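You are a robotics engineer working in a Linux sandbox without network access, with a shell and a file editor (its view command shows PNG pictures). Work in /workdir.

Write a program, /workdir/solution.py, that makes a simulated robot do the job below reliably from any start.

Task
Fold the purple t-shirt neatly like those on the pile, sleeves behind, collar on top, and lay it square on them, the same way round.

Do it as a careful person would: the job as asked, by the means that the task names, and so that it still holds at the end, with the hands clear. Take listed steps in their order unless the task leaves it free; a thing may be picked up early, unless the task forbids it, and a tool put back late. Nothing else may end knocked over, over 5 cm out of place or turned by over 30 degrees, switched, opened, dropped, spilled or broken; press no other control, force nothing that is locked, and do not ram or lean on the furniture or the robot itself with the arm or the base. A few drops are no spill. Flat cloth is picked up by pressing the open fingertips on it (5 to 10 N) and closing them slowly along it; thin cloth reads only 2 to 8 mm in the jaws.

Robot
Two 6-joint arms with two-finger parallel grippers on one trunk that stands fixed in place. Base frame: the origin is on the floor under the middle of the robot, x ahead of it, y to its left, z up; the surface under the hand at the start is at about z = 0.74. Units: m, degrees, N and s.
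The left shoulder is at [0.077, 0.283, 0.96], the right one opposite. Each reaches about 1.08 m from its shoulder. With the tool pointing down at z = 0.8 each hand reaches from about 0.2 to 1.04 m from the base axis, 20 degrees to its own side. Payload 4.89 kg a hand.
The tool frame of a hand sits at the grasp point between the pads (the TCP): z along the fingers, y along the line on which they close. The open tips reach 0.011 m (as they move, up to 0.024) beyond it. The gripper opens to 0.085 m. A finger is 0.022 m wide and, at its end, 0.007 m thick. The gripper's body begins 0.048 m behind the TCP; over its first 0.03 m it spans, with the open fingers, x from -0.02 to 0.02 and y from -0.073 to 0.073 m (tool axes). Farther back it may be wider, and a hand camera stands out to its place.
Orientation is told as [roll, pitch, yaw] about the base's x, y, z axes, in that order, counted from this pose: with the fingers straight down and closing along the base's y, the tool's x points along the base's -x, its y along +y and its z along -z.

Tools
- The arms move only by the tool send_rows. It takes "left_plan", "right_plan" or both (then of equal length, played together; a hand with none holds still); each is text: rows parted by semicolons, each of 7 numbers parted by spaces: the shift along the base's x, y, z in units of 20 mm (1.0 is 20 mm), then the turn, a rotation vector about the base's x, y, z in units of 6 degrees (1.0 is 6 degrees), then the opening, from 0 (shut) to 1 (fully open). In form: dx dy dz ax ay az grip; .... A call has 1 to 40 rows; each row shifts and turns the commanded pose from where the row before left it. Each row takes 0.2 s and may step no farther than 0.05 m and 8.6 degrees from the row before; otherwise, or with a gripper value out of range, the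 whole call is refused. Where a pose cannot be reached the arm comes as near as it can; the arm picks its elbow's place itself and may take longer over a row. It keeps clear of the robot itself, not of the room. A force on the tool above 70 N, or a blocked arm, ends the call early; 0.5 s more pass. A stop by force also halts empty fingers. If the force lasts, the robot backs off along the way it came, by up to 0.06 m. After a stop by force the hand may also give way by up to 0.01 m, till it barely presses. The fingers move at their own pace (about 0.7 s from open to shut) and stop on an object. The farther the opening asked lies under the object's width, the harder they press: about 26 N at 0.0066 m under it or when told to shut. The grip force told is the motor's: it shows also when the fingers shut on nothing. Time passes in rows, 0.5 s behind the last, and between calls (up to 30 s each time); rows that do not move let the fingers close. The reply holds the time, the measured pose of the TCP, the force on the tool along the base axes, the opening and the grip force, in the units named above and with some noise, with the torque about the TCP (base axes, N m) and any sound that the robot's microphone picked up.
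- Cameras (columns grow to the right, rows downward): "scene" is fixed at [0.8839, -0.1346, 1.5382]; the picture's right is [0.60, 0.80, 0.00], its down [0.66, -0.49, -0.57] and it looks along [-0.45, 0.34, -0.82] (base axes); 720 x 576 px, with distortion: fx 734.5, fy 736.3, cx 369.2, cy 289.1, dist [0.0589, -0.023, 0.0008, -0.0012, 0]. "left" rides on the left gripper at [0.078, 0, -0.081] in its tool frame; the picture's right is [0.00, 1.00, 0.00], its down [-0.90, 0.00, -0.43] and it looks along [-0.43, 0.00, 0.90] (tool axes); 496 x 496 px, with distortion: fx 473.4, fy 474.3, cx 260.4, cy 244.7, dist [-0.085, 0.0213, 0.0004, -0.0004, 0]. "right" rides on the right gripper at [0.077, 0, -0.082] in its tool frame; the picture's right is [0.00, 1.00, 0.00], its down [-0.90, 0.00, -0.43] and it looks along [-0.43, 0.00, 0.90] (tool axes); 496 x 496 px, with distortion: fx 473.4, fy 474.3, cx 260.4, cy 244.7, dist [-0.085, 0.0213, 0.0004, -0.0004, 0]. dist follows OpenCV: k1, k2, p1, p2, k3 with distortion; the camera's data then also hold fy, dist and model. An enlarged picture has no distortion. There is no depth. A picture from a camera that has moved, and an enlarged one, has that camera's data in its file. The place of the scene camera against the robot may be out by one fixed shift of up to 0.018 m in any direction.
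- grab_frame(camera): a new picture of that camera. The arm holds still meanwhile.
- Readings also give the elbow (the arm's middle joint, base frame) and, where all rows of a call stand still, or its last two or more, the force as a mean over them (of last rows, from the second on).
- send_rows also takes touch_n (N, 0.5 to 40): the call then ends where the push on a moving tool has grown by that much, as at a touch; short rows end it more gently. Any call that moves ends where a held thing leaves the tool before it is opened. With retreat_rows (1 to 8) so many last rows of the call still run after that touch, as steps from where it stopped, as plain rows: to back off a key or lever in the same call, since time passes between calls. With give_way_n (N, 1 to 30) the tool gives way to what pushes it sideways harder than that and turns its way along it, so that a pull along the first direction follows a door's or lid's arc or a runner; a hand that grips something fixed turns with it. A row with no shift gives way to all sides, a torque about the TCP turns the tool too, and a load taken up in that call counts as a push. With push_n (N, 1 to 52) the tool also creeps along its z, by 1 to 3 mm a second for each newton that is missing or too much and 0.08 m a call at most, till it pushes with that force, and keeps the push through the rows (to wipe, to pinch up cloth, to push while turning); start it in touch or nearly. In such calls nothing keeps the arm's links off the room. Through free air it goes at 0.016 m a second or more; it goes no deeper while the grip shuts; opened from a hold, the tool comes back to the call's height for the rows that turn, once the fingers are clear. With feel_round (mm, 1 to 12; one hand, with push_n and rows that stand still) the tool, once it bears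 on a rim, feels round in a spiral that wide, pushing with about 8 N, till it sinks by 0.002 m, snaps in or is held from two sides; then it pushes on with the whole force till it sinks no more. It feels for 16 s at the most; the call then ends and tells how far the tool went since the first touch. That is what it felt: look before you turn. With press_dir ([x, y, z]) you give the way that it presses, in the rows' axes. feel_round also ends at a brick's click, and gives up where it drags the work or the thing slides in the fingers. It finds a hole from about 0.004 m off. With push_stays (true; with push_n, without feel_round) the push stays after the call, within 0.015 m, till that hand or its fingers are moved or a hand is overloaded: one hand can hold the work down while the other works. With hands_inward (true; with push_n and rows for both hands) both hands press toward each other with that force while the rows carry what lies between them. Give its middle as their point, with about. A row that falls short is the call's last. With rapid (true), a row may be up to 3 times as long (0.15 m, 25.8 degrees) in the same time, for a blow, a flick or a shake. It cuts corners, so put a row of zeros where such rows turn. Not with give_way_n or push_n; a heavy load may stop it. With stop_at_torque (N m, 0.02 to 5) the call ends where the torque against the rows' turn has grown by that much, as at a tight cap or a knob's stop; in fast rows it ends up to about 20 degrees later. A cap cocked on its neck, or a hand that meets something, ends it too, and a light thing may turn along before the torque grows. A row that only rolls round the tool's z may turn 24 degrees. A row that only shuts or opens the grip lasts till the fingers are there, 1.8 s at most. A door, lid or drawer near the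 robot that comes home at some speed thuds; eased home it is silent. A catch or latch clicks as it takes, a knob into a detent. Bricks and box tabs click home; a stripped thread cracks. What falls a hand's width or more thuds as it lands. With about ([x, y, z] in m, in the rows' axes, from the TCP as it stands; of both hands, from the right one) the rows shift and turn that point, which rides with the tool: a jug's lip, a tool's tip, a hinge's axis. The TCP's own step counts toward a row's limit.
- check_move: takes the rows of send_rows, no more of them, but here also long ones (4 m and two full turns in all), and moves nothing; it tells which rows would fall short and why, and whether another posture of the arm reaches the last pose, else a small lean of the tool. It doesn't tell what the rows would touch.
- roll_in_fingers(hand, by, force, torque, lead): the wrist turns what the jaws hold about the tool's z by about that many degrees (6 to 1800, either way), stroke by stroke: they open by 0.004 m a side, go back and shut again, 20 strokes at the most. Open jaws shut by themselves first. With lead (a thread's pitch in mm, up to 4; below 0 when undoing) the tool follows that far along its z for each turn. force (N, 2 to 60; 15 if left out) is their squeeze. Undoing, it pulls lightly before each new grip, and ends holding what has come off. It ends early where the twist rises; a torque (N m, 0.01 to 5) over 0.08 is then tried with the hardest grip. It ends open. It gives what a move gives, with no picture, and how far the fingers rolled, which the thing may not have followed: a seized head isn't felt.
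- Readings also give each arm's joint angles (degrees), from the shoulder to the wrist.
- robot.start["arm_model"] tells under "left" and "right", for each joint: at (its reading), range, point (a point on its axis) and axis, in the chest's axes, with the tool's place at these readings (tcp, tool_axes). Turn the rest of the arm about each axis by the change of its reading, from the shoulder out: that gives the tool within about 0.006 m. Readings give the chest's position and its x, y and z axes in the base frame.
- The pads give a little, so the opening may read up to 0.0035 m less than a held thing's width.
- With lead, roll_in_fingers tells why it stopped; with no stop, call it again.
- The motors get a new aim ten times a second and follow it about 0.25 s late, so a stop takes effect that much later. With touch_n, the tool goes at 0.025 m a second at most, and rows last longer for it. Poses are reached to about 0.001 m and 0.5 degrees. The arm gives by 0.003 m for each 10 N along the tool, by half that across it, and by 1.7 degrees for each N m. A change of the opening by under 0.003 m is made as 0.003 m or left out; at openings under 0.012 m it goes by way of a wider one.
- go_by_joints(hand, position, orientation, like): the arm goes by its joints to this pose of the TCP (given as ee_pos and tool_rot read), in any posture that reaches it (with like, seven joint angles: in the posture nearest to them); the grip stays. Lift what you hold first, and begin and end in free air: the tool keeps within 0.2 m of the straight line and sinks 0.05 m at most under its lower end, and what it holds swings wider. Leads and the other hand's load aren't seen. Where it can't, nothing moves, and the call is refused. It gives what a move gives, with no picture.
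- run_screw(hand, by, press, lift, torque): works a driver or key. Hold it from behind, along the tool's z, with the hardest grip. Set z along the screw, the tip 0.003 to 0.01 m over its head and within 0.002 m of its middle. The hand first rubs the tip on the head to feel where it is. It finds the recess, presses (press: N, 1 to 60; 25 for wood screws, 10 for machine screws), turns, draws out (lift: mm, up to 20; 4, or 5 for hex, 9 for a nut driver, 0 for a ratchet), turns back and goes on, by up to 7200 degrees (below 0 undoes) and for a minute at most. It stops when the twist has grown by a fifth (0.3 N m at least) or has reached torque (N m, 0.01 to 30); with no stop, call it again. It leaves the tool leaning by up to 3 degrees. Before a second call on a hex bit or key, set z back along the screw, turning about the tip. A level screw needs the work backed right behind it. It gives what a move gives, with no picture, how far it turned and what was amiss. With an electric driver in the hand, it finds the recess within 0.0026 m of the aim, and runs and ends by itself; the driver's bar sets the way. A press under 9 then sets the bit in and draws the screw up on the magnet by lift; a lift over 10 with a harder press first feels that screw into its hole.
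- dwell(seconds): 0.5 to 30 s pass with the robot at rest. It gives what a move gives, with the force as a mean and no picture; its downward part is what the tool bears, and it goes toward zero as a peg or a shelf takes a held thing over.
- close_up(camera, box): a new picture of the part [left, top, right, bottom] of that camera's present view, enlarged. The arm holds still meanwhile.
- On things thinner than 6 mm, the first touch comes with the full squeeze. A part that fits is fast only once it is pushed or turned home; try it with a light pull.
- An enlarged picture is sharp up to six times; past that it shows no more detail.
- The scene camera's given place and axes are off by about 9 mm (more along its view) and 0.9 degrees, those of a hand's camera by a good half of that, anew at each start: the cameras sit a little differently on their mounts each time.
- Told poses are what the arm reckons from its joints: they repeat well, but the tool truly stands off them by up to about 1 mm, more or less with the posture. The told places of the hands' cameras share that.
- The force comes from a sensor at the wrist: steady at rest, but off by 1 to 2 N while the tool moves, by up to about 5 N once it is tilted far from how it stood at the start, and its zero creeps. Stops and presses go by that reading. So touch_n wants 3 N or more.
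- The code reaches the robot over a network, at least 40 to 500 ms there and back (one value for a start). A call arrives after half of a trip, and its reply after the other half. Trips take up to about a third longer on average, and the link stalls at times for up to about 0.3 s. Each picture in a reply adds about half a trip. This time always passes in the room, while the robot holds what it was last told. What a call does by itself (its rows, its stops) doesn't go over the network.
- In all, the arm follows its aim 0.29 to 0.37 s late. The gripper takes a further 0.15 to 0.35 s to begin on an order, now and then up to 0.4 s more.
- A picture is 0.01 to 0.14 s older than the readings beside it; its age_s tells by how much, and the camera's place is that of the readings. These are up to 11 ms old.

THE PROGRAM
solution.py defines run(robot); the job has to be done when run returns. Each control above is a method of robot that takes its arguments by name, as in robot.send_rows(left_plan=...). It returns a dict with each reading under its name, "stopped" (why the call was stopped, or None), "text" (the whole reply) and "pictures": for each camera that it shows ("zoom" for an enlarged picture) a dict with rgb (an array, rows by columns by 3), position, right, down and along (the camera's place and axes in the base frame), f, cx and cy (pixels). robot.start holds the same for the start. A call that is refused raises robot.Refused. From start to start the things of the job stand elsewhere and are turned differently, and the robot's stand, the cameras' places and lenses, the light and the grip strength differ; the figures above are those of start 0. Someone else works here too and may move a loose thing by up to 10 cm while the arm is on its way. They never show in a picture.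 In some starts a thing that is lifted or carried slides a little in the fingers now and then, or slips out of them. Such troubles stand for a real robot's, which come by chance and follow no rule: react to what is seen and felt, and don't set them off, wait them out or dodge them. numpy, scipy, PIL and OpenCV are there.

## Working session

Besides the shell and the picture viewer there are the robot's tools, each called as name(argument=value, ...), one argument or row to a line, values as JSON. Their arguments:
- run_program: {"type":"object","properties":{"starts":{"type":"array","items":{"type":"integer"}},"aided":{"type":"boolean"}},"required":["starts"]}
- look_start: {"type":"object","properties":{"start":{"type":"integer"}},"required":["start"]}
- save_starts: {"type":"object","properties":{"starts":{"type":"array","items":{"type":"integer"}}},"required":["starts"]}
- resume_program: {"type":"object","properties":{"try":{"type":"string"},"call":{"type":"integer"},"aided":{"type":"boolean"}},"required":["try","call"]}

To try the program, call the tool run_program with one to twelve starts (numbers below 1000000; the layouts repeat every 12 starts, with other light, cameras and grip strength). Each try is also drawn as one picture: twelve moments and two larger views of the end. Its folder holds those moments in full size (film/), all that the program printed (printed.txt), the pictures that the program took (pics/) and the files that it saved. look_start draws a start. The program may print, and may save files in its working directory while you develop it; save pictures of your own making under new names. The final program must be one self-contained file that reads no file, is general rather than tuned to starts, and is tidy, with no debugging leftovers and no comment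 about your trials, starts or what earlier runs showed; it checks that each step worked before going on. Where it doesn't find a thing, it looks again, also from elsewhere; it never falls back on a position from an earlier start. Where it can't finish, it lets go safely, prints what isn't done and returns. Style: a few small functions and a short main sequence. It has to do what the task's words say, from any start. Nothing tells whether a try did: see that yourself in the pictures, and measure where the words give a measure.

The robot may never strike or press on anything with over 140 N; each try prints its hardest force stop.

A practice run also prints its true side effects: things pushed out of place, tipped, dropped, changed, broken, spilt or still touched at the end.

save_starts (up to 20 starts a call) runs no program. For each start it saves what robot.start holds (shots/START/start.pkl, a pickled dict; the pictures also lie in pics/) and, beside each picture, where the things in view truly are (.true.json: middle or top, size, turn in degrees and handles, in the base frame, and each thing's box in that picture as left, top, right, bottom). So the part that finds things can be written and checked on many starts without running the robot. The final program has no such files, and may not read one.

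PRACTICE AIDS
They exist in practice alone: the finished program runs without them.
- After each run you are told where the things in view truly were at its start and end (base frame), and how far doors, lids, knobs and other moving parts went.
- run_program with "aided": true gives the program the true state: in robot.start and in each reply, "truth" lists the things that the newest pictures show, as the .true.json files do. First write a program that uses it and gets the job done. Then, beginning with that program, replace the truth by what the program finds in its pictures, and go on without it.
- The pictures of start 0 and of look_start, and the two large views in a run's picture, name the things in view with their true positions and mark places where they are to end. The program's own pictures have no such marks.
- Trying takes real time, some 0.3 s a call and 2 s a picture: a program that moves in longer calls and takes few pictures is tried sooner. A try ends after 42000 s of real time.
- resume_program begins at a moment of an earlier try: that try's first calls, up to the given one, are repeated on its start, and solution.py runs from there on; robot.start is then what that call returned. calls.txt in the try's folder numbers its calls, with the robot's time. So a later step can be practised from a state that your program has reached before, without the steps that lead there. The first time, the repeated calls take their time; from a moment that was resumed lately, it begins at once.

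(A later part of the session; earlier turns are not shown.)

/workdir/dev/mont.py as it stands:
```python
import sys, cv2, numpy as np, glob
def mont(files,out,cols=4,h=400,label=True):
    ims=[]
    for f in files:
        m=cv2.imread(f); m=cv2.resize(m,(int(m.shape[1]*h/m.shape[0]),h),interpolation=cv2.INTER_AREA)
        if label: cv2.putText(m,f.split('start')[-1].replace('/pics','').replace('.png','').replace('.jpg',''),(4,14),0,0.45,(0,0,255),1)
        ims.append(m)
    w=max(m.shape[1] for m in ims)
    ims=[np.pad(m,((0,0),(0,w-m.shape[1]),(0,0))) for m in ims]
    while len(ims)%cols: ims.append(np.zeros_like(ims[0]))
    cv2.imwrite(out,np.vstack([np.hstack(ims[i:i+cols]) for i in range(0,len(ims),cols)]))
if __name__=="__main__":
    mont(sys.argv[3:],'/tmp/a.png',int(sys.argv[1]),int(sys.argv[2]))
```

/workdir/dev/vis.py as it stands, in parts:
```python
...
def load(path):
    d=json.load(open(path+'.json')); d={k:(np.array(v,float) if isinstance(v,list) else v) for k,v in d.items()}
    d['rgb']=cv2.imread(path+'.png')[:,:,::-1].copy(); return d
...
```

View /tmp/a.png

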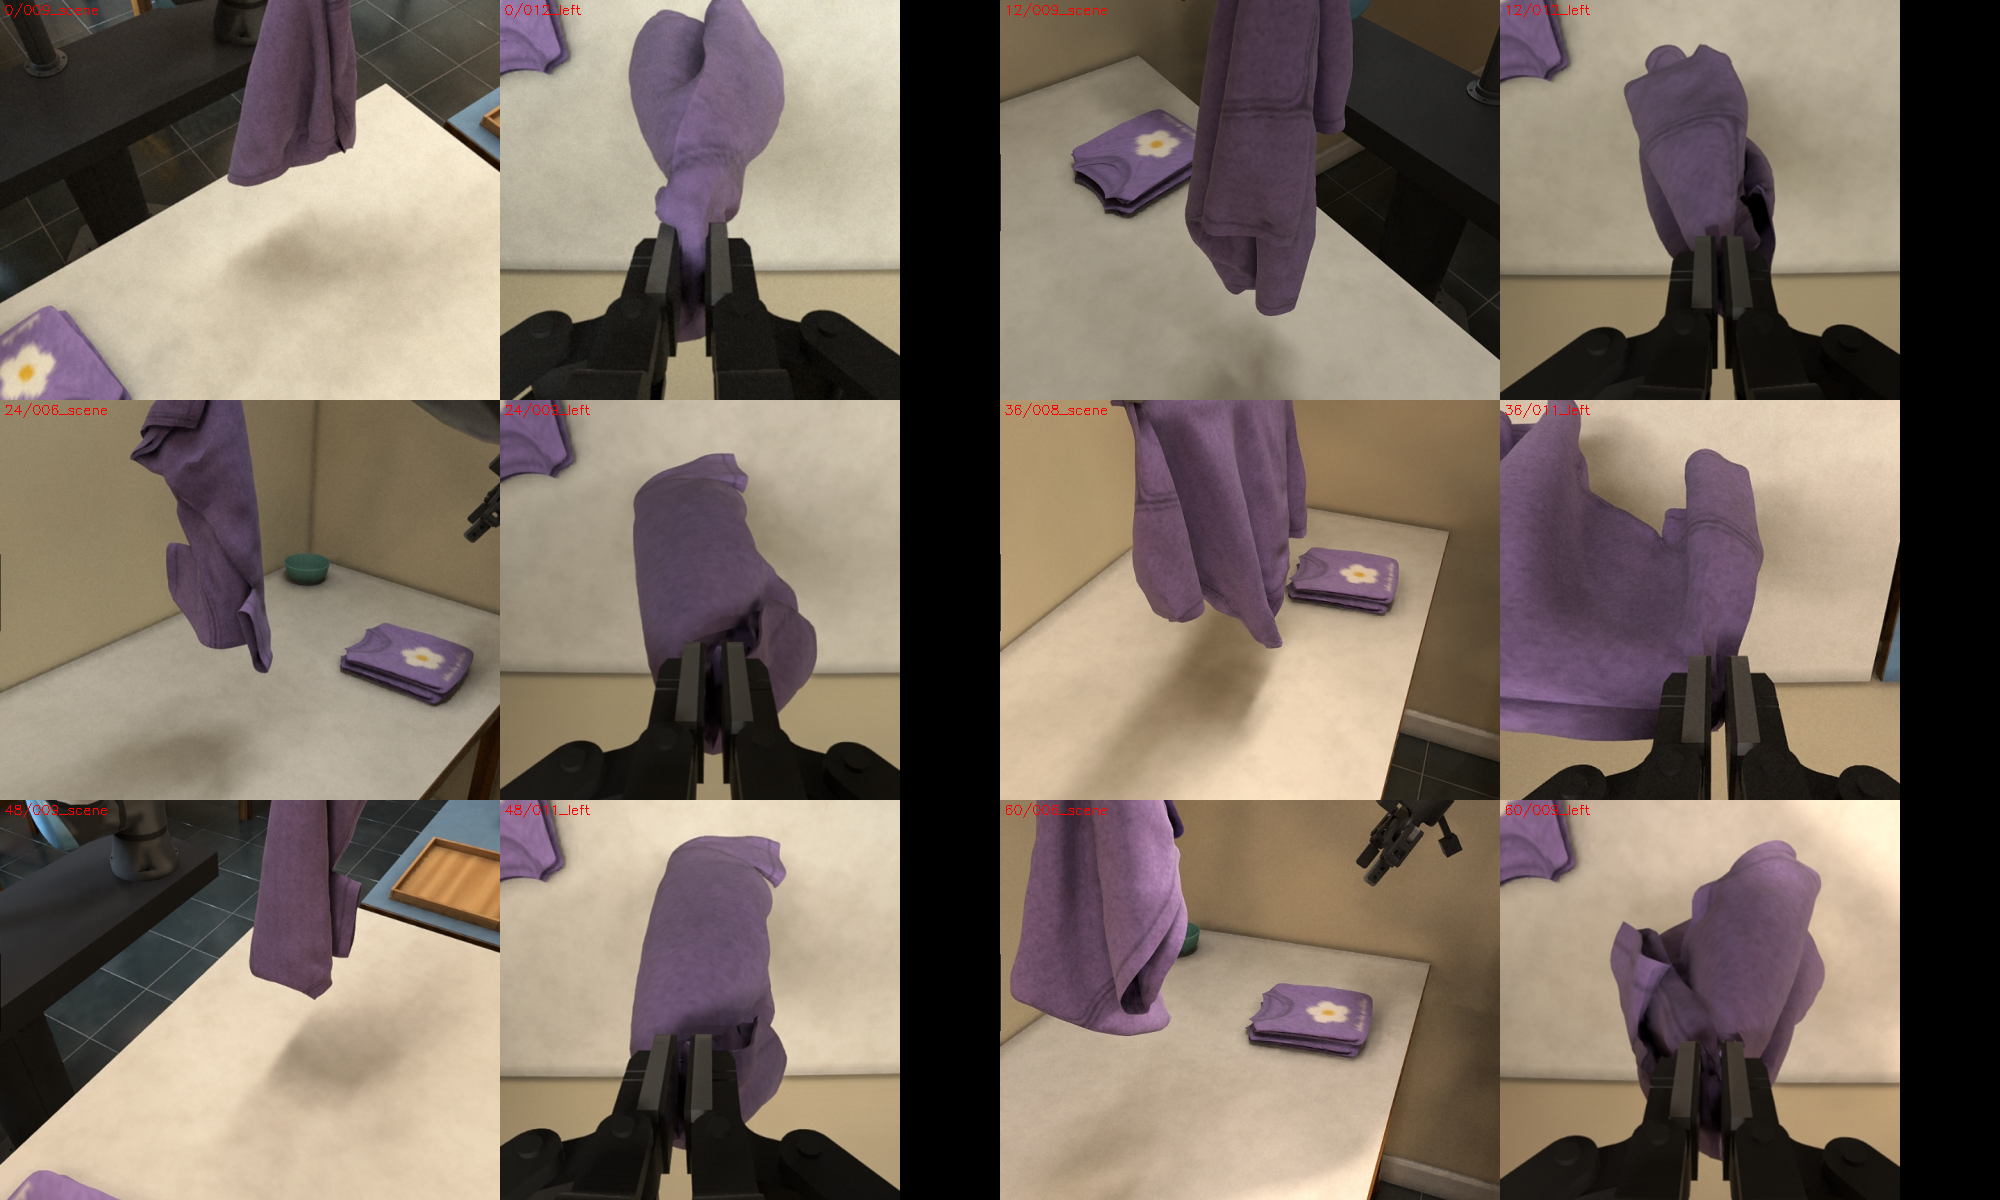

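```bash
cd /workdir/dev; cat > lib1.py <<'EOF'
import time, json, pickle, os
import numpy as np, cv2
from scipy.spatial.transform import Rotation as Rot
HANDS=("left","right")
BASE={"left":np.array([0.06,0.42,0.96]),"right":np.array([0.06,-0.42,0.96])}
UP=np.array([0,0,1.])
LOG=None
def log(*a):
    global LOG
    if LOG is None: LOG=open("log.txt","a")
    print(*a,file=LOG,flush=True)
def ori(yaw=0,pitch=0,roll=0): return Rot.from_euler("xyz",[roll,pitch,yaw],degrees=True)
def stretch_of(h,p,R):
    z=R.apply(-UP); w=p-0.242*z-BASE[h]
    a=np.arctan2(w[1],w[0])+np.sign(BASE[h][1])*np.arcsin(min(1,0.134/np.hypot(w[0],w[1])))
    n=np.array([-np.sin(a),np.cos(a),0]); ax=np.cross(z,n); ax/=np.linalg.norm(ax)
    w=w-0.1*ax
    return np.linalg.norm(w-n*(w@n))
def leaned(h,p,R,limit=0.795):
    d=p-BASE[h]; axis=np.cross(d,UP); axis/=np.linalg.norm(axis)
    for t in np.radians(np.arange(0,70,1.0)):
        Q=Rot.from_rotvec(axis*t)*R
        if stretch_of(h,p,Q)<=limit: break
    return Q
def project(pic,P):
    P=np.asarray(P,float)-pic['position']
    z=P@pic['along']; z=np.where(z>1e-3,z,np.nan)
    x=P@pic['right']/z; y=P@pic['down']/z
    k1,k2,p1,p2,k3=pic.get('dist',np.zeros(5)); r=x*x+y*y
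    r=np.where(r<1.5,r,np.nan)
    s=1+r*(k1+r*(k2+r*k3))
    return np.stack([pic['cx']+pic['f']*(x*s+2*p1*x*y+p2*(r+2*x*x)),pic['cy']+pic.get('fy',pic['f'])*(y*s+p1*(r+2*y*y)+2*p2*x*y)],-1)
class Rig:
    def __init__(s,robot):
        s.robot=robot; s.state=dict(robot.start); s.n=0
        s.aim={h:(s.pos(h),s.rot(h),1.0 if s.state[h+"_gripper_width"]>0.07 else 0.0) for h in HANDS}
        s.t0=time.time(); s.truth=None
    def pos(s,h): return np.array(s.state[h+"_ee_pos"],float)
    def rot(s,h): return Rot.from_euler("xyz",s.state[h+"_tool_rot"],degrees=True)
    def took(s,r,what=""):
        s.state.update(r); s.n+=1
        st=s.state
        extra=[l for l in r["text"].split("\n") if not l.startswith(("left_","right_","chest","clock","left joints","right joints"))]
        log(f"[{s.n} {what} t={st['clock']} real={time.time()-s.t0:.0f}]",*[f"{h[0]}: {np.round(st[h+'_ee_pos'],3).tolist()} {np.round(st[h+'_tool_rot']).astype(int).tolist()} F={st[h+'_wrist_force']} w={st[h+'_gripper_width']}" for h in HANDS],*extra)
        return r
    def rows(s,poses,**kw):
        n=len(next(iter(poses.values())))
        last={h:(s.pos(h),s.rot(h)) for h in poses}
        for a in range(0,n,40):
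            args={}
            for h,seq in poses.items():
                p,R=last[h]; out=[]
                for q,Q,g in seq[a:a+40]:
                    d=(np.array(q)-p)/0.02; w=(Q*R.inv()).as_rotvec(degrees=True)/6
                    out.append(" ".join(f"{v:.4f}" for v in [*d,*w,g])); p,R=np.array(q),Q
                last[h]=(p,R); args[h+"_plan"]="; ".join(out)
            r=s.took(s.robot.send_rows(**args,**kw),f"rows{len(out)}")
            if r["stopped"]: break
        return r
    def move(s,speed=0.047,hold=0,turn=7.5,**goals):
        kw={k:goals.pop(k) for k in list(goals) if k not in HANDS}
        goals={h:(g if isinstance(g,list) else [g]) for h,g in goals.items()}
        poses={h:[] for h in goals}; cur={h:(s.pos(h),s.aim[h][1],s.aim[h][2]) for h in goals}
        prev={h:(s.pos(h),s.rot(h)) for h in goals}
        for i in range(len(next(iter(goals.values())))):
            nxt={}
            for h in goals:
                g=tuple(goals[h][i])+(None,)*3
                nxt[h]=tuple(cur[h][k] if g[k] is None else (np.array(g[k],float) if k==0 else g[k]) for k in range(3))
            def at(h,t):
                p=cur[h][0]+(nxt[h][0]-cur[h][0])*t
                R=Rot.from_rotvec((nxt[h][1]*cur[h][1].inv()).as_rotvec()*t)*cur[h][1]
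                return p,leaned(h,p,R),cur[h][2]+(nxt[h][2]-cur[h][2])*t
            n=max(1,*[int(np.ceil(np.linalg.norm(nxt[h][0]-cur[h][0])/speed)) for h in goals])
            while True:
                seg={h:[at(h,k/n) for k in range(1,n+1)] for h in goals}
                worst=max(np.degrees((b[1]*a[1].inv()).magnitude()) for h in goals for a,b in zip([prev[h]]+seg[h],seg[h]))
                if worst<=turn+0.9 or n>80: break
                n=max(n+1,int(n*worst/(turn+0.9)))
            for h in goals: poses[h]+=seg[h]; prev[h]=seg[h][-1]
            cur=nxt
        for h in goals: poses[h]+=[poses[h][-1]]*hold; s.aim[h]=cur[h]
        return s.rows(poses,**kw)
    def look(s,cam,tag=None):
        r=s.robot.grab_frame(camera=cam); s.state.update(r); s.n+=1
        for t in (r.get("truth") or []):
            if t.get("name")=="purple t-shirt": s.truth=t
        t=s.truth
        log(f"[{s.n} look {cam} {tag} real={time.time()-s.t0:.0f}]", t and {k:t[k] for k in ("own_corners","neck","lies_open")})
        pic=r["pictures"][cam]
        if tag:
            cv2.imwrite(f"v{s.n:03d}_{tag}.png",pic["rgb"][:,:,::-1])
            json.dump({**{k:(v.tolist() if hasattr(v,"tolist") else v) for k,v in pic.items() if k!="rgb"},"truth":t},open(f"v{s.n:03d}_{tag}.json","w"))
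        return pic
EOF
cat > e3.py <<'EOF'
def pinch(g,P,w=0.45,z=0.7640):
    for h,(p,yaw) in P.items(): pass
    g.move(**{h:[((*p,0.87),ori(yaw),w)] for h,(p,yaw) in P.items()})
    g.move(**{h:[((*p,0.785),),((*p,z+0.006),),((*p,z),),((*p,z-0.0003),None,w)]+[((*p,z+0.0003*(i%2)+0.0003*i),None,w*(1-i/4)) for i in range(1,5)] for h,(p,yaw) in P.items()},hold=1)
def lay(g,gap,yc,x0,x1,top,fling=False):
    s={"left":1,"right":-1}
    d=np.sign(x1-x0)
    if fling:
        g.move(**{h:((0.42,yc+s[h]*gap/2,top),) for h in HANDS})
        g.move(**{h:[((0.72,yc+s[h]*gap/2,top-0.03),),(None,),((0.60,yc+s[h]*gap/2,0.88),),((x1+0.06,yc+s[h]*gap/2,0.80),)] for h in HANDS},speed=0.145,turn=20,rapid=True)
        g.move(**{h:[((x1,yc+s[h]*gap/2,0.775),)] for h in HANDS})
    else:
        g.move(**{h:[((x0,yc+s[h]*gap/2,top),),((x1-d*0.06,yc+s[h]*gap/2,0.80),),((x1,yc+s[h]*gap/2,0.775),)] for h in HANDS})
    g.move(**{h:[(g.pos(h)+[0,0,0.001],None,0.5),(g.pos(h)+[0,0,0.002],),(g.pos(h)+[0,0,0.003],),(g.pos(h)+[0,0,0.004],),(g.pos(h)+[d*0.02,0,0.1],)] for h in HANDS})
def survey(g,tag):
    g.move(left=((0.58,0.15,1.33),ori(0,20),1),right=((0.45,-0.3,1.1),ori(0),1))
    g.look("left",tag)
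def tauten(g,gap,yc,x,top):
    s={"left":1,"right":-1}
    g.move(**{h:[(g.pos(h)+[0,0,0.1],),((x,yc+s[h]*gap/2,top),ori(0) if abs(g.aim[h][1].as_euler("xyz",degrees=True)[2])<50 else ori(np.sign(g.aim[h][1].as_euler("xyz",degrees=True)[2])*45))] for h in HANDS})
    g.move(**{h:(g.pos(h)+[0,s[h]*0.08,0],) for h in HANDS},touch_n=3)
    return g.pos("left")[1]-g.pos("right")[1]
def run(robot):
    k=int(os.getcwd().split("start")[-1])//12
    g=Rig(robot)
    A=((0.775,0.040),0); B=((0.598,0.190),45)
    g.move(left=((*B[0],0.87),ori(B[1]),0.45))
    pinch(g,dict(left=B,right=A))
    gap=tauten(g,0.25,0.15,0.6,1.22)
    g.look("scene","hang")
    mode=k%3
    if mode==0: lay(g,gap,0.15,0.88,0.42,1.20)
    if mode==1: lay(g,gap,0.15,0.40,0.86,1.20)
    if mode==2: lay(g,gap,0.15,0.88,0.42,1.20,True)
    survey(g,"flat1")
    c=np.array(g.truth["own_corners"])[:,:2]; mid=c.mean(0)
    if k//3%2==0: pts=c[:2]
    else: pts=c[2:]
    pts=pts[np.argsort(-pts[:,1])]
    gap=np.linalg.norm(pts[0]-pts[1])
    if gap<0.15: return
    yaw=np.degrees(np.arctan2(*(pts[0]-pts[1])[::-1]))-90
    pinch(g,dict(left=(pts[0],yaw),right=(pts[1],yaw)))
    gap=tauten(g,gap-0.02,0.15,0.6,1.22)
    g.look("scene","hang")
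    lay(g,gap,0.15,0.88,0.42,1.20,k>=6)
    survey(g,"flat2")
EOF
cat > fake.py <<'EOF'
import pickle, numpy as np, sys, os
from scipy.spatial.transform import Rotation as Rot
class Fake:
    class Refused(Exception): pass
    def __init__(s,n=0,truth=None):
        s.start=pickle.load(open(f'/workdir/shots/{n}/start.pkl','rb')); s.st=dict(s.start); s.truth=truth; s.hook=None
    def send_rows(s,left_plan=None,right_plan=None,**kw):
        ns=set()
        for h,plan in (("left",left_plan),("right",right_plan)):
            if not plan: continue
            rows=np.array([[float(v) for v in r.split()] for r in plan.split(";")]); ns.add(len(rows))
            k=3 if kw.get("rapid") else 1
            assert len(rows)<=40
            assert np.linalg.norm(rows[:,:3],axis=1).max()*0.02<=0.05*k,(h,rows)
            assert np.linalg.norm(rows[:,3:6],axis=1).max()*6<=8.6*k,(h,rows)
            assert rows[:,6].min()>=0 and rows[:,6].max()<=1
            p=np.array(s.st[h+"_ee_pos"]); R=Rot.from_euler("xyz",s.st[h+"_tool_rot"],degrees=True)
            for r in rows:
                p=p+r[:3]*0.02; R=Rot.from_rotvec(r[3:6]*6,degrees=True)*R
                if s.hook: s.hook(h,p,R)
            s.st[h+"_ee_pos"]=p.round(4).tolist(); s.st[h+"_tool_rot"]=R.as_euler("xyz",degrees=True).round(1).tolist(); s.st[h+"_gripper_width"]=max(0.004,rows[-1,6]*0.085)
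        assert len(ns)==1
        s.st["clock"]=round(s.st["clock"]+0.2*ns.pop()+0.7,1)
        return dict(s.st,stopped=None,text="",pictures={})
    def grab_frame(s,camera): return dict(s.st,truth=s.truth,text="")
EOF
cat lib1.py e3.py > ../solution.py; mkdir -p /tmp/x_start72 && cd /tmp/x_start72 && rm -f log.txt && python3 -c "
import sys; sys.path.insert(0,'/workdir/dev')
import solution as S, fake, numpy as np
r=fake.Fake(0,[dict(name='purple t-shirt',own_corners=[[0.85,0,0],[0.85,0.3,0],[0.45,0,0],[0.45,0.4,0]],neck=0,lies_open=1)])
print(S.stretch_of('left',np.array([0.6228, 0.0395, 1.3081]),S.ori()),S.stretch_of('left',np.array([0.6814, 0.2991, 1.2341]),S.ori()),S.stretch_of('right',np.array([0.6705, 0.0006, 1.239]),S.ori()),S.stretch_of('left',np.array([0.55, 0.25, 1.35]),S.ori(0,15)), np.sqrt(.425**2+.392**2+2*.425*.392*np.cos(np.radians(24.5))))
S.run(r)"; cut -c1-220 log.txt
```

```text
0.817670034119543 0.7317216085475144 0.8168658167502151 0.7993565716742927 0.7984285161841755
[1 rows6 t=1.9 real=0] l: [0.598, 0.19, 0.87] [0, 0, 45] F=[0.0, 0.0, 0.0] w=0.038250000000000006 r: [0.539, -0.153, 1.056] [0, 0, 0] F=[0.0, 0.0, 0.0] w=0.0851 
[2 rows8 t=4.2 real=0] l: [0.598, 0.19, 0.87] [0, 0, 45] F=[0.0, 0.0, 0.0] w=0.038250000000000006 r: [0.775, 0.04, 0.87] [0, 0, 0] F=[0.0, 0.0, 0.0] w=0.038250000000000006 
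[3 rows10 t=6.9 real=0] l: [0.598, 0.19, 0.765] [0, 0, 45] F=[0.0, 0.0, 0.0] w=0.004 r: [0.775, 0.04, 0.765] [0, 0, 0] F=[0.0, 0.0, 0.0] w=0.004 
[4 rows12 t=10.0 real=0] l: [0.6, 0.275, 1.22] [0, 0, 0] F=[0.0, 0.0, 0.0] w=0.004 r: [0.6, 0.025, 1.22] [0, 0, 0] F=[0.0, 0.0, 0.0] w=0.004 
[5 rows2 t=11.1 real=0] l: [0.6, 0.355, 1.22] [0, 0, 0] F=[0.0, 0.0, 0.0] w=0.004 r: [0.6, -0.055, 1.22] [0, 0, 0] F=[0.0, 0.0, 0.0] w=0.004 
[6 look scene hang real=0] {'own_corners': [[0.85, 0, 0], [0.85, 0.3, 0], [0.45, 0, 0], [0.45, 0.4, 0]], 'neck': 0, 'lies_open': 1}
[7 rows24 t=16.6 real=0] l: [0.42, 0.355, 0.775] [0, 0, 0] F=[0.0, 0.0, 0.0] w=0.004 r: [0.42, -0.055, 0.775] [0, 0, 0] F=[0.0, 0.0, 0.0] w=0.004 
[8 rows7 t=18.7 real=0] l: [0.4, 0.355, 0.875] [0, 0, 0] F=[0.0, 0.0, 0.0] w=0.0425 r: [0.4, -0.055, 0.875] [0, 0, 0] F=[0.0, 0.0, 0.0] w=0.0425 
[9 rows17 t=22.8 real=0] l: [0.58, 0.15, 1.33] [-6, 8, -2] F=[0.0, 0.0, 0.0] w=0.085 r: [0.45, -0.3, 1.1] [0, 0, 0] F=[0.0, 0.0, 0.0] w=0.085 
[10 look left flat1 real=0] {'own_corners': [[0.85, 0, 0], [0.85, 0.3, 0], [0.45, 0, 0], [0.45, 0.4, 0]], 'neck': 0, 'lies_open': 1}
[11 rows12 t=25.9 real=0] l: [0.85, 0.3, 0.87] [0, 0, 0] F=[0.0, 0.0, 0.0] w=0.038250000000000006 r: [0.85, -0.0, 0.87] [0, -1, 0] F=[0.0, 0.0, 0.0] w=0.038250000000000006 
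[12 rows10 t=28.6 real=0] l: [0.85, 0.3, 0.765] [0, 0, 0] F=[0.0, 0.0, 0.0] w=0.004 r: [0.85, 0.0, 0.765] [0, 0, 0] F=[0.0, 0.0, 0.0] w=0.004 
[13 rows13 t=31.9 real=0] l: [0.6, 0.29, 1.22] [0, 0, 0] F=[0.0, 0.0, 0.0] w=0.004 r: [0.6, 0.01, 1.22] [0, 0, 0] F=[0.0, 0.0, 0.0] w=0.004 
[14 rows2 t=33.0 real=0] l: [0.6, 0.37, 1.22] [0, 0, 0] F=[0.0, 0.0, 0.0] w=0.004 r: [0.6, -0.07, 1.22] [0, 0, 0] F=[0.0, 0.0, 0.0] w=0.004 
[15 look scene hang real=0] {'own_corners': [[0.85, 0, 0], [0.85, 0.3, 0], [0.45, 0, 0], [0.45, 0.4, 0]], 'neck': 0, 'lies_open': 1}
[16 rows4 t=34.5 real=0] l: [0.42, 0.37, 1.2] [0, 0, 0] F=[0.0, 0.0, 0.0] w=0.004 r: [0.42, -0.07, 1.2] [0, 0, 0] F=[0.0, 0.0, 0.0] w=0.004 
[17 rows8 t=36.8 real=0] l: [0.48, 0.37, 0.8] [0, 0, 0] F=[0.0, 0.0, 0.0] w=0.004 r: [0.48, -0.07, 0.8] [0, 0, 0] F=[0.0, 0.0, 0.0] w=0.004 
[18 rows2 t=37.9 real=0] l: [0.42, 0.37, 0.775] [0, 0, 0] F=[0.0, 0.0, 0.0] w=0.004 r: [0.42, -0.07, 0.775] [0, 0, 0] F=[0.0, 0.0, 0.0] w=0.004 
[19 rows7 t=40.0 real=0] l: [0.4, 0.37, 0.875] [0, 0, 0] F=[0.0, 0.0, 0.0] w=0.0425 r: [0.4, -0.07, 0.875] [0, 0, 0] F=[0.0, 0.0, 0.0] w=0.0425 
[20 rows18 t=44.3 real=0] l: [0.58, 0.15, 1.33] [-6, 8, -2] F=[0.0, 0.0, 0.0] w=0.085 r: [0.45, -0.3, 1.1] [0, 0, 0] F=[0.0, 0.0, 0.0] w=0.085 
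[21 look left flat2 real=0] {'own_corners': [[0.85, 0, 0], [0.85, 0.3, 0], [0.45, 0, 0], [0.45, 0.4, 0]], 'neck': 0, 'lies_open': 1}
```

run_program(
  starts=[0,12,24,36,48,60,72,84,96,108,120,132],
  aided=true,
)

```text
start 0: the program ran to its end; ended at 57 s after 19 calls; force stops 0; side effects: none; picture: runs/004_start0/film.png
truly, at the start (base frame, m): purple t-shirt middle [0.683, 0.095, 0.766], its own corners (two of the hem, then the upper outer ends) [[0.702, 0.094, 0.741], [0.652, 0.138, 0.741], [0.62, 0.166, 0.745], [0.768, 0.045, 0.741]], the middle of its top edge [0.647, 0.204, 0.741], 24% lying open; folded purple t-shirt middle [0.53, -0.288, 0.771], turned -84.0 degrees; folded purple t-shirt middle [0.542, -0.279, 0.75], turned -86.0 degrees
truly, at the end (base frame, m): purple t-shirt middle [0.56, 0.109, 0.75], its own corners (two of the hem, then the upper outer ends) [[0.417, 0.032, 0.763], [0.418, 0.246, 0.775], [0.645, 0.266, 0.741], [0.674, -0.022, 0.753]], the middle of its top edge [0.76, 0.113, 0.749], 58% lying open; folded purple t-shirt middle [0.53, -0.288, 0.771], turned -84.0 degrees; folded purple t-shirt middle [0.542, -0.279, 0.75], turned -86.0 degrees

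start 12: the program ran to its end; ended at 60 s after 19 calls; force stops 0; side effects: none; picture: runs/004_start12/film.png
truly, at the start (base frame, m): purple t-shirt middle [0.683, 0.095, 0.766], its own corners (two of the hem, then the upper outer ends) [[0.702, 0.094, 0.741], [0.652, 0.138, 0.741], [0.62, 0.166, 0.745], [0.768, 0.045, 0.741]], the middle of its top edge [0.647, 0.204, 0.741], 24% lying open; folded purple t-shirt middle [0.53, -0.288, 0.771], turned -84.0 degrees; folded purple t-shirt middle [0.542, -0.279, 0.75], turned -86.0 degrees
truly, at the end (base frame, m): purple t-shirt middle [0.633, 0.15, 0.745], its own corners (two of the hem, then the upper outer ends) [[0.406, 0.016, 0.746], [0.419, 0.305, 0.748], [0.72, 0.297, 0.741], [0.722, -0.049, 0.741]], the middle of its top edge [0.833, 0.156, 0.742], 91% lying open; folded purple t-shirt middle [0.53, -0.288, 0.771], turned -84.0 degrees; folded purple t-shirt middle [0.542, -0.279, 0.75], turned -86.0 degrees

start 24: the program ran to its end; ended at 58 s after 21 calls; force stops 0; side effects: none; picture: runs/004_start24/film.png
truly, at the start (base frame, m): purple t-shirt middle [0.683, 0.095, 0.766], its own corners (two of the hem, then the upper outer ends) [[0.702, 0.094, 0.741], [0.652, 0.139, 0.741], [0.62, 0.166, 0.745], [0.768, 0.046, 0.741]], the middle of its top edge [0.647, 0.204, 0.741], 24% lying open; folded purple t-shirt middle [0.53, -0.287, 0.771], turned -84.0 degrees; folded purple t-shirt middle [0.542, -0.279, 0.75], turned -86.0 degrees
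truly, at the end (base frame, m): purple t-shirt middle [0.576, 0.148, 0.749], its own corners (two of the hem, then the upper outer ends) [[0.422, 0.013, 0.76], [0.418, 0.263, 0.757], [0.63, 0.318, 0.749], [0.647, -0.002, 0.741]], the middle of its top edge [0.773, 0.194, 0.751], 70% lying open; folded purple t-shirt middle [0.53, -0.287, 0.771], turned -84.0 degrees; folded purple t-shirt middle [0.542, -0.279, 0.75], turned -86.0 degrees

start 36: the program ran to its end; ended at 61 s after 19 calls; force stops 0; side effects: none; picture: runs/004_start36/film.png
truly, at the start (base frame, m): purple t-shirt middle [0.683, 0.095, 0.766], its own corners (two of the hem, then the upper outer ends) [[0.702, 0.094, 0.741], [0.652, 0.138, 0.741], [0.62, 0.166, 0.745], [0.768, 0.045, 0.741]], the middle of its top edge [0.647, 0.204, 0.741], 24% lying open; folded purple t-shirt middle [0.53, -0.288, 0.771], turned -84.0 degrees; folded purple t-shirt middle [0.542, -0.279, 0.75], turned -86.0 degrees
truly, at the end (base frame, m): purple t-shirt middle [0.481, 0.087, 0.746], its own corners (two of the hem, then the upper outer ends) [[0.643, -0.095, 0.742], [0.688, 0.207, 0.75], [0.389, 0.338, 0.747], [0.415, -0.101, 0.748]], the middle of its top edge [0.481, 0.116, 0.746], 67% lying open; folded purple t-shirt middle [0.53, -0.288, 0.771], turned -84.0 degrees; folded purple t-shirt middle [0.542, -0.279, 0.75], turned -86.0 degrees

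start 48: the program ran to its end; ended at 67 s after 19 calls; force stops 0; side effects: none; picture: runs/004_start48/film.png
truly, at the start (base frame, m): purple t-shirt middle [0.683, 0.095, 0.766], its own corners (two of the hem, then the upper outer ends) [[0.702, 0.094, 0.741], [0.652, 0.138, 0.741], [0.62, 0.166, 0.745], [0.768, 0.045, 0.741]], the middle of its top edge [0.647, 0.204, 0.741], 24% lying open; folded purple t-shirt middle [0.53, -0.288, 0.771], turned -84.0 degrees; folded purple t-shirt middle [0.542, -0.279, 0.75], turned -86.0 degrees
truly, at the end (base frame, m): purple t-shirt middle [0.494, 0.099, 0.747], its own corners (two of the hem, then the upper outer ends) [[0.665, -0.079, 0.744], [0.68, 0.216, 0.75], [0.411, 0.349, 0.744], [0.424, -0.096, 0.741]], the middle of its top edge [0.513, 0.121, 0.746], 65% lying open; folded purple t-shirt middle [0.53, -0.288, 0.771], turned -84.0 degrees; folded purple t-shirt middle [0.542, -0.279, 0.75], turned -86.0 degrees

start 60: the program ran to its end; ended at 62 s after 21 calls; force stops 0; side effects: none; picture: runs/004_start60/film.png
truly, at the start (base frame, m): purple t-shirt middle [0.683, 0.095, 0.766], its own corners (two of the hem, then the upper outer ends) [[0.702, 0.094, 0.741], [0.652, 0.138, 0.741], [0.62, 0.166, 0.745], [0.768, 0.045, 0.741]], the middle of its top edge [0.647, 0.204, 0.741], 24% lying open; folded purple t-shirt middle [0.53, -0.288, 0.771], turned -84.0 degrees; folded purple t-shirt middle [0.542, -0.279, 0.75], turned -86.0 degrees
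truly, at the end (base frame, m): purple t-shirt middle [0.485, 0.15, 0.748], its own corners (two of the hem, then the upper outer ends) [[0.651, -0.043, 0.744], [0.704, 0.259, 0.753], [0.421, 0.321, 0.744], [0.414, -0.026, 0.741]], the middle of its top edge [0.379, 0.203, 0.76], 73% lying open; folded purple t-shirt middle [0.53, -0.288, 0.771], turned -84.0 degrees; folded purple t-shirt middle [0.542, -0.279, 0.75], turned -86.0 degrees

start 72: the program ran to its end; ended at 63 s after 21 calls; force stops 0; side effects: none; picture: runs/004_start72/film.png
truly, at the start (base frame, m): purple t-shirt middle [0.683, 0.095, 0.766], its own corners (two of the hem, then the upper outer ends) [[0.702, 0.094, 0.741], [0.652, 0.138, 0.741], [0.62, 0.166, 0.745], [0.768, 0.045, 0.741]], the middle of its top edge [0.647, 0.204, 0.741], 24% lying open; folded purple t-shirt middle [0.53, -0.288, 0.771], turned -84.0 degrees; folded purple t-shirt middle [0.542, -0.279, 0.75], turned -86.0 degrees
truly, at the end (base frame, m): purple t-shirt middle [0.588, 0.125, 0.746], its own corners (two of the hem, then the upper outer ends) [[0.423, 0.014, 0.753], [0.423, 0.297, 0.758], [0.717, 0.339, 0.747], [0.675, -0.102, 0.753]], the middle of its top edge [0.788, 0.118, 0.742], 82% lying open; folded purple t-shirt middle [0.53, -0.288, 0.771], turned -84.0 degrees; folded purple t-shirt middle [0.542, -0.279, 0.75], turned -86.0 degrees

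start 84: the program ran to its end; ended at 66 s after 21 calls; force stops 0; side effects: none; picture: runs/004_start84/film.png
truly, at the start (base frame, m): purple t-shirt middle [0.683, 0.095, 0.766], its own corners (two of the hem, then the upper outer ends) [[0.702, 0.094, 0.741], [0.652, 0.138, 0.741], [0.62, 0.166, 0.745], [0.768, 0.045, 0.741]], the middle of its top edge [0.647, 0.204, 0.741], 24% lying open; folded purple t-shirt middle [0.53, -0.288, 0.771], turned -84.0 degrees; folded purple t-shirt middle [0.542, -0.279, 0.75], turned -86.0 degrees
truly, at the end (base frame, m): purple t-shirt middle [0.637, 0.13, 0.745], its own corners (two of the hem, then the upper outer ends) [[0.42, -0.006, 0.742], [0.419, 0.249, 0.745], [0.751, 0.322, 0.741], [0.746, -0.089, 0.749]], the middle of its top edge [0.834, 0.133, 0.742], 91% lying open; folded purple t-shirt middle [0.53, -0.288, 0.771], turned -84.0 degrees; folded purple t-shirt middle [0.542, -0.279, 0.75], turned -86.0 degrees

start 96: the program ran to its end; ended at 59 s after 23 calls; force stops 0; side effects: none; picture: runs/004_start96/film.png
truly, at the start (base frame, m): purple t-shirt middle [0.683, 0.095, 0.766], its own corners (two of the hem, then the upper outer ends) [[0.702, 0.094, 0.741], [0.652, 0.138, 0.741], [0.62, 0.166, 0.745], [0.768, 0.045, 0.741]], the middle of its top edge [0.647, 0.204, 0.741], 24% lying open; folded purple t-shirt middle [0.53, -0.288, 0.771], turned -84.0 degrees; folded purple t-shirt middle [0.542, -0.279, 0.75], turned -86.0 degrees
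truly, at the end (base frame, m): purple t-shirt middle [0.584, 0.123, 0.748], its own corners (two of the hem, then the upper outer ends) [[0.425, 0.004, 0.755], [0.421, 0.262, 0.753], [0.715, 0.278, 0.76], [0.675, -0.063, 0.756]], the middle of its top edge [0.784, 0.141, 0.755], 71% lying open; folded purple t-shirt middle [0.53, -0.288, 0.771], turned -84.0 degrees; folded purple t-shirt middle [0.542, -0.279, 0.75], turned -86.0 degrees

start 108: the program crashed; ended at 16 s after 5 calls; force stops 0; side effects: paint tee is still touched; picture: runs/004_start108/film.png
truly, at the start (base frame, m): purple t-shirt middle [0.683, 0.095, 0.766], its own corners (two of the hem, then the upper outer ends) [[0.702, 0.094, 0.741], [0.652, 0.138, 0.741], [0.62, 0.166, 0.745], [0.768, 0.045, 0.741]], the middle of its top edge [0.647, 0.204, 0.741], 24% lying open; folded purple t-shirt middle [0.53, -0.288, 0.771], turned -84.0 degrees; folded purple t-shirt middle [0.542, -0.279, 0.75], turned -86.0 degrees
truly, at the end (base frame, m): purple t-shirt middle [0.681, 0.089, 0.78], its own corners (two of the hem, then the upper outer ends) [[0.702, 0.094, 0.741], [0.65, 0.138, 0.741], [0.619, 0.167, 0.743], [0.758, 0.038, 0.859]], the middle of its top edge [0.68, 0.199, 0.742], 22% lying open
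Traceback (most recent call last):
  File "solution.py", line 123, in run
    gap=tauten(g,0.25,0.15,0.6,1.22)
  File "solution.py", line 115, in tauten
    g.move(**{h:(g.pos(h)+[0,s[h]*0.08,0],) for h in HANDS},touch_n=3)
    ~~~~~~^^^^^^^^^^^^^^^^^^^^^^^^^^^^^^^^^^^^^^^^^^^^^^^^^^^^^^^^^^^^
  File "solution.py", line 83, in move
    return s.rows(poses,**kw)
           ~~~~~~^^^^^^^^^^^^
  File "solution.py", line 57, in rows
    r=s.took(s.robot.send_rows(**args,**kw),f"rows{len(out)}")
             ~~~~~~~~~~~~~~~~~^^^^^^^^^^^^^
Refused: row 1 steps farther than a row can; nothing moved

start 120: the program ran to its end; ended at 66 s after 21 calls; force stops 0; side effects: none; picture: runs/004_start120/film.png
truly, at the start (base frame, m): purple t-shirt middle [0.683, 0.095, 0.766], its own corners (two of the hem, then the upper outer ends) [[0.702, 0.094, 0.741], [0.652, 0.138, 0.741], [0.62, 0.166, 0.745], [0.768, 0.045, 0.741]], the middle of its top edge [0.647, 0.204, 0.741], 24% lying open; folded purple t-shirt middle [0.53, -0.288, 0.771], turned -84.0 degrees; folded purple t-shirt middle [0.542, -0.279, 0.75], turned -86.0 degrees
truly, at the end (base frame, m): purple t-shirt middle [0.501, 0.124, 0.746], its own corners (two of the hem, then the upper outer ends) [[0.656, -0.069, 0.744], [0.708, 0.239, 0.752], [0.424, 0.379, 0.759], [0.434, -0.068, 0.741]], the middle of its top edge [0.523, 0.151, 0.746], 67% lying open; folded purple t-shirt middle [0.53, -0.288, 0.771], turned -84.0 degrees; folded purple t-shirt middle [0.542, -0.279, 0.75], turned -86.0 degrees

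start 132: the program ran to its end; ended at 58 s after 23 calls; force stops 0; side effects: none; picture: runs/004_start132/film.png
truly, at the start (base frame, m): purple t-shirt middle [0.683, 0.095, 0.766], its own corners (two of the hem, then the upper outer ends) [[0.702, 0.094, 0.741], [0.652, 0.138, 0.741], [0.62, 0.166, 0.745], [0.768, 0.045, 0.741]], the middle of its top edge [0.647, 0.204, 0.741], 24% lying open; folded purple t-shirt middle [0.53, -0.288, 0.771], turned -84.0 degrees; folded purple t-shirt middle [0.542, -0.279, 0.75], turned -86.0 degrees
truly, at the end (base frame, m): purple t-shirt middle [0.49, 0.135, 0.747], its own corners (two of the hem, then the upper outer ends) [[0.643, -0.073, 0.747], [0.715, 0.225, 0.748], [0.427, 0.338, 0.741], [0.413, -0.037, 0.746]], the middle of its top edge [0.412, 0.195, 0.757], 75% lying open; folded purple t-shirt middle [0.53, -0.288, 0.771], turned -84.0 degrees; folded purple t-shirt middle [0.542, -0.279, 0.75], turned -86.0 degrees
```

```bash
cd /workdir; cut -c1-330 runs/004_start0/log.txt;  python3 dev/mont.py 6 330 $(for s in 0 12 24 36 48 60 72 84 96 108 120 132; do ls runs/004_start$s/v*flat*.png; done)
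```

```text
[1 rows6 t=2.0 real=3] l: [0.598, 0.19, 0.87] [0, 0, 45] F=[0.2, 0.1, 0.0] w=0.0381 r: [0.539, -0.153, 1.056] [0, 0, 0] F=[-0.1, 0.2, 0.1] w=0.0851
[2 rows8 t=4.4 real=7] l: [0.598, 0.19, 0.871] [0, 0, 45] F=[0.2, 0.1, 0.0] w=0.0381 r: [0.774, 0.041, 0.87] [0, 0, 0] F=[0.1, 0.2, 0.1] w=0.0389
[3 rows10 t=14.0 real=388] l: [0.599, 0.19, 0.768] [0, 0, 45] F=[1.0, -0.2, 7.6] w=0.0019 r: [0.776, 0.041, 0.768] [0, 0, 0] F=[0.3, 1.2, 5.7] w=0.007
[4 rows12 t=17.2 real=507] l: [0.598, 0.275, 1.217] [0, 0, 0] F=[-0.1, -1.1, -0.4] w=0.0019 r: [0.599, 0.024, 1.217] [0, 0, 0] F=[0.5, 0.7, -0.7] w=0.0067
[5 rows2 t=18.9 real=562] l: [0.599, 0.287, 1.216] [0, 0, 0] F=[-0.3, -2.8, -0.1] w=0.0019 r: [0.599, 0.013, 1.217] [0, 0, 0] F=[0.0, 2.4, -0.5] w=0.007 stopped in row 1 (right hand): the force on the tool changed by as much as was asked; the commanded pose now lies on the row's line, as far along as the tool got
[6 look scene hang real=569] {'own_corners': [[0.558, -0.044, 0.942], [0.55, 0.149, 0.819], [0.573, 0.295, 0.987], [0.592, 0.013, 1.19]], 'neck': [0.616, 0.252, 1.178], 'lies_open': 0.15}
[7 rows23 t=24.7 real=755] l: [0.419, 0.287, 0.774] [0, 0, 0] F=[0.1, -2.9, 0.0] w=0.0019 r: [0.419, 0.013, 0.775] [0, 0, 0] F=[2.0, 2.5, 1.0] w=0.0067
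[8 rows7 t=26.9 real=809] l: [0.4, 0.288, 0.874] [0, 0, 0] F=[0.7, 0.0, -0.2] w=0.0422 r: [0.399, 0.012, 0.874] [0, 0, 0] F=[-0.2, 0.2, -0.5] w=0.0429
[9 rows17 t=31.2 real=821] l: [0.58, 0.151, 1.33] [-6, 9, -2] F=[0.6, -1.4, -0.4] w=0.0829 r: [0.45, -0.301, 1.1] [0, 0, 0] F=[0.1, 1.0, -0.4] w=0.0851
[10 look left flat1 real=823] {'own_corners': [[0.612, -0.038, 0.746], [0.762, 0.125, 0.747], [0.613, 0.367, 0.746], [0.415, 0.009, 0.743]], 'neck': [0.457, 0.238, 0.747], 'lies_open': 0.75}
[11 rows11 t=34.7 real=830] l: [0.761, 0.125, 0.87] [0, 0, -42] F=[-0.4, -0.3, 0.2] w=0.0381 r: [0.612, -0.037, 0.869] [0, 0, -42] F=[0.1, -0.1, -0.1] w=0.0385
[12 rows10 t=39.5 real=937] l: [0.762, 0.125, 0.766] [0, 0, -43] F=[-0.8, -1.0, 2.8] w=0.003 r: [0.612, -0.038, 0.767] [0, 0, -43] F=[0.7, 0.5, 2.5] w=0.0056
[13 rows12 t=42.7 real=1042] l: [0.6, 0.251, 1.219] [0, 0, 0] F=[0.4, -0.8, -0.5] w=0.003 r: [0.6, 0.049, 1.218] [0, 0, 0] F=[0.2, 0.6, -0.8] w=0.0052
[14 rows2 t=44.4 real=1084] l: [0.6, 0.264, 1.219] [0, 0, 0] F=[0.4, -2.2, -0.1] w=0.003 r: [0.599, 0.035, 1.218] [0, 0, 0] F=[0.1, 1.5, -0.8] w=0.0056 stopped in row 1 (right hand): the force on the tool changed by as much as was asked; the commanded pose now lies on the row's line, as far along as the tool got
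[15 look scene hang real=1089] {'own_corners': [[0.596, 0.035, 1.198], [0.605, 0.264, 1.206], [0.566, 0.238, 0.87], [0.591, -0.007, 0.894]], 'neck': [0.599, 0.105, 0.815], 'lies_open': 0.19}
[16 rows23 t=50.2 real=1245] l: [0.42, 0.265, 0.775] [0, 0, 0] F=[0.8, -2.6, 0.6] w=0.003 r: [0.42, 0.036, 0.775] [0, 0, 0] F=[0.9, 2.0, 1.3] w=0.0052
[17 rows7 t=52.5 real=1303] l: [0.4, 0.265, 0.875] [0, 0, 0] F=[0.4, -0.3, -0.5] w=0.0429 r: [0.4, 0.035, 0.875] [0, 0, 0] F=[-0.2, 0.0, -0.3] w=0.0425
[18 rows17 t=56.8 real=1312] l: [0.58, 0.15, 1.33] [-6, 9, -2] F=[0.6, -1.0, -0.4] w=0.0851 r: [0.45, -0.3, 1.099] [0, 0, 0] F=[0.3, 0.8, -0.1] w=0.0851
[19 look left flat2 real=1314] {'own_corners': [[0.417, 0.032, 0.763], [0.418, 0.246, 0.775], [0.645, 0.266, 0.741], [0.674, -0.022, 0.753]], 'neck': [0.76, 0.113, 0.749], 'lies_open': 0.58}ls: cannot access 'runs/004_start108/v*flat*.png': No such file or directory
```

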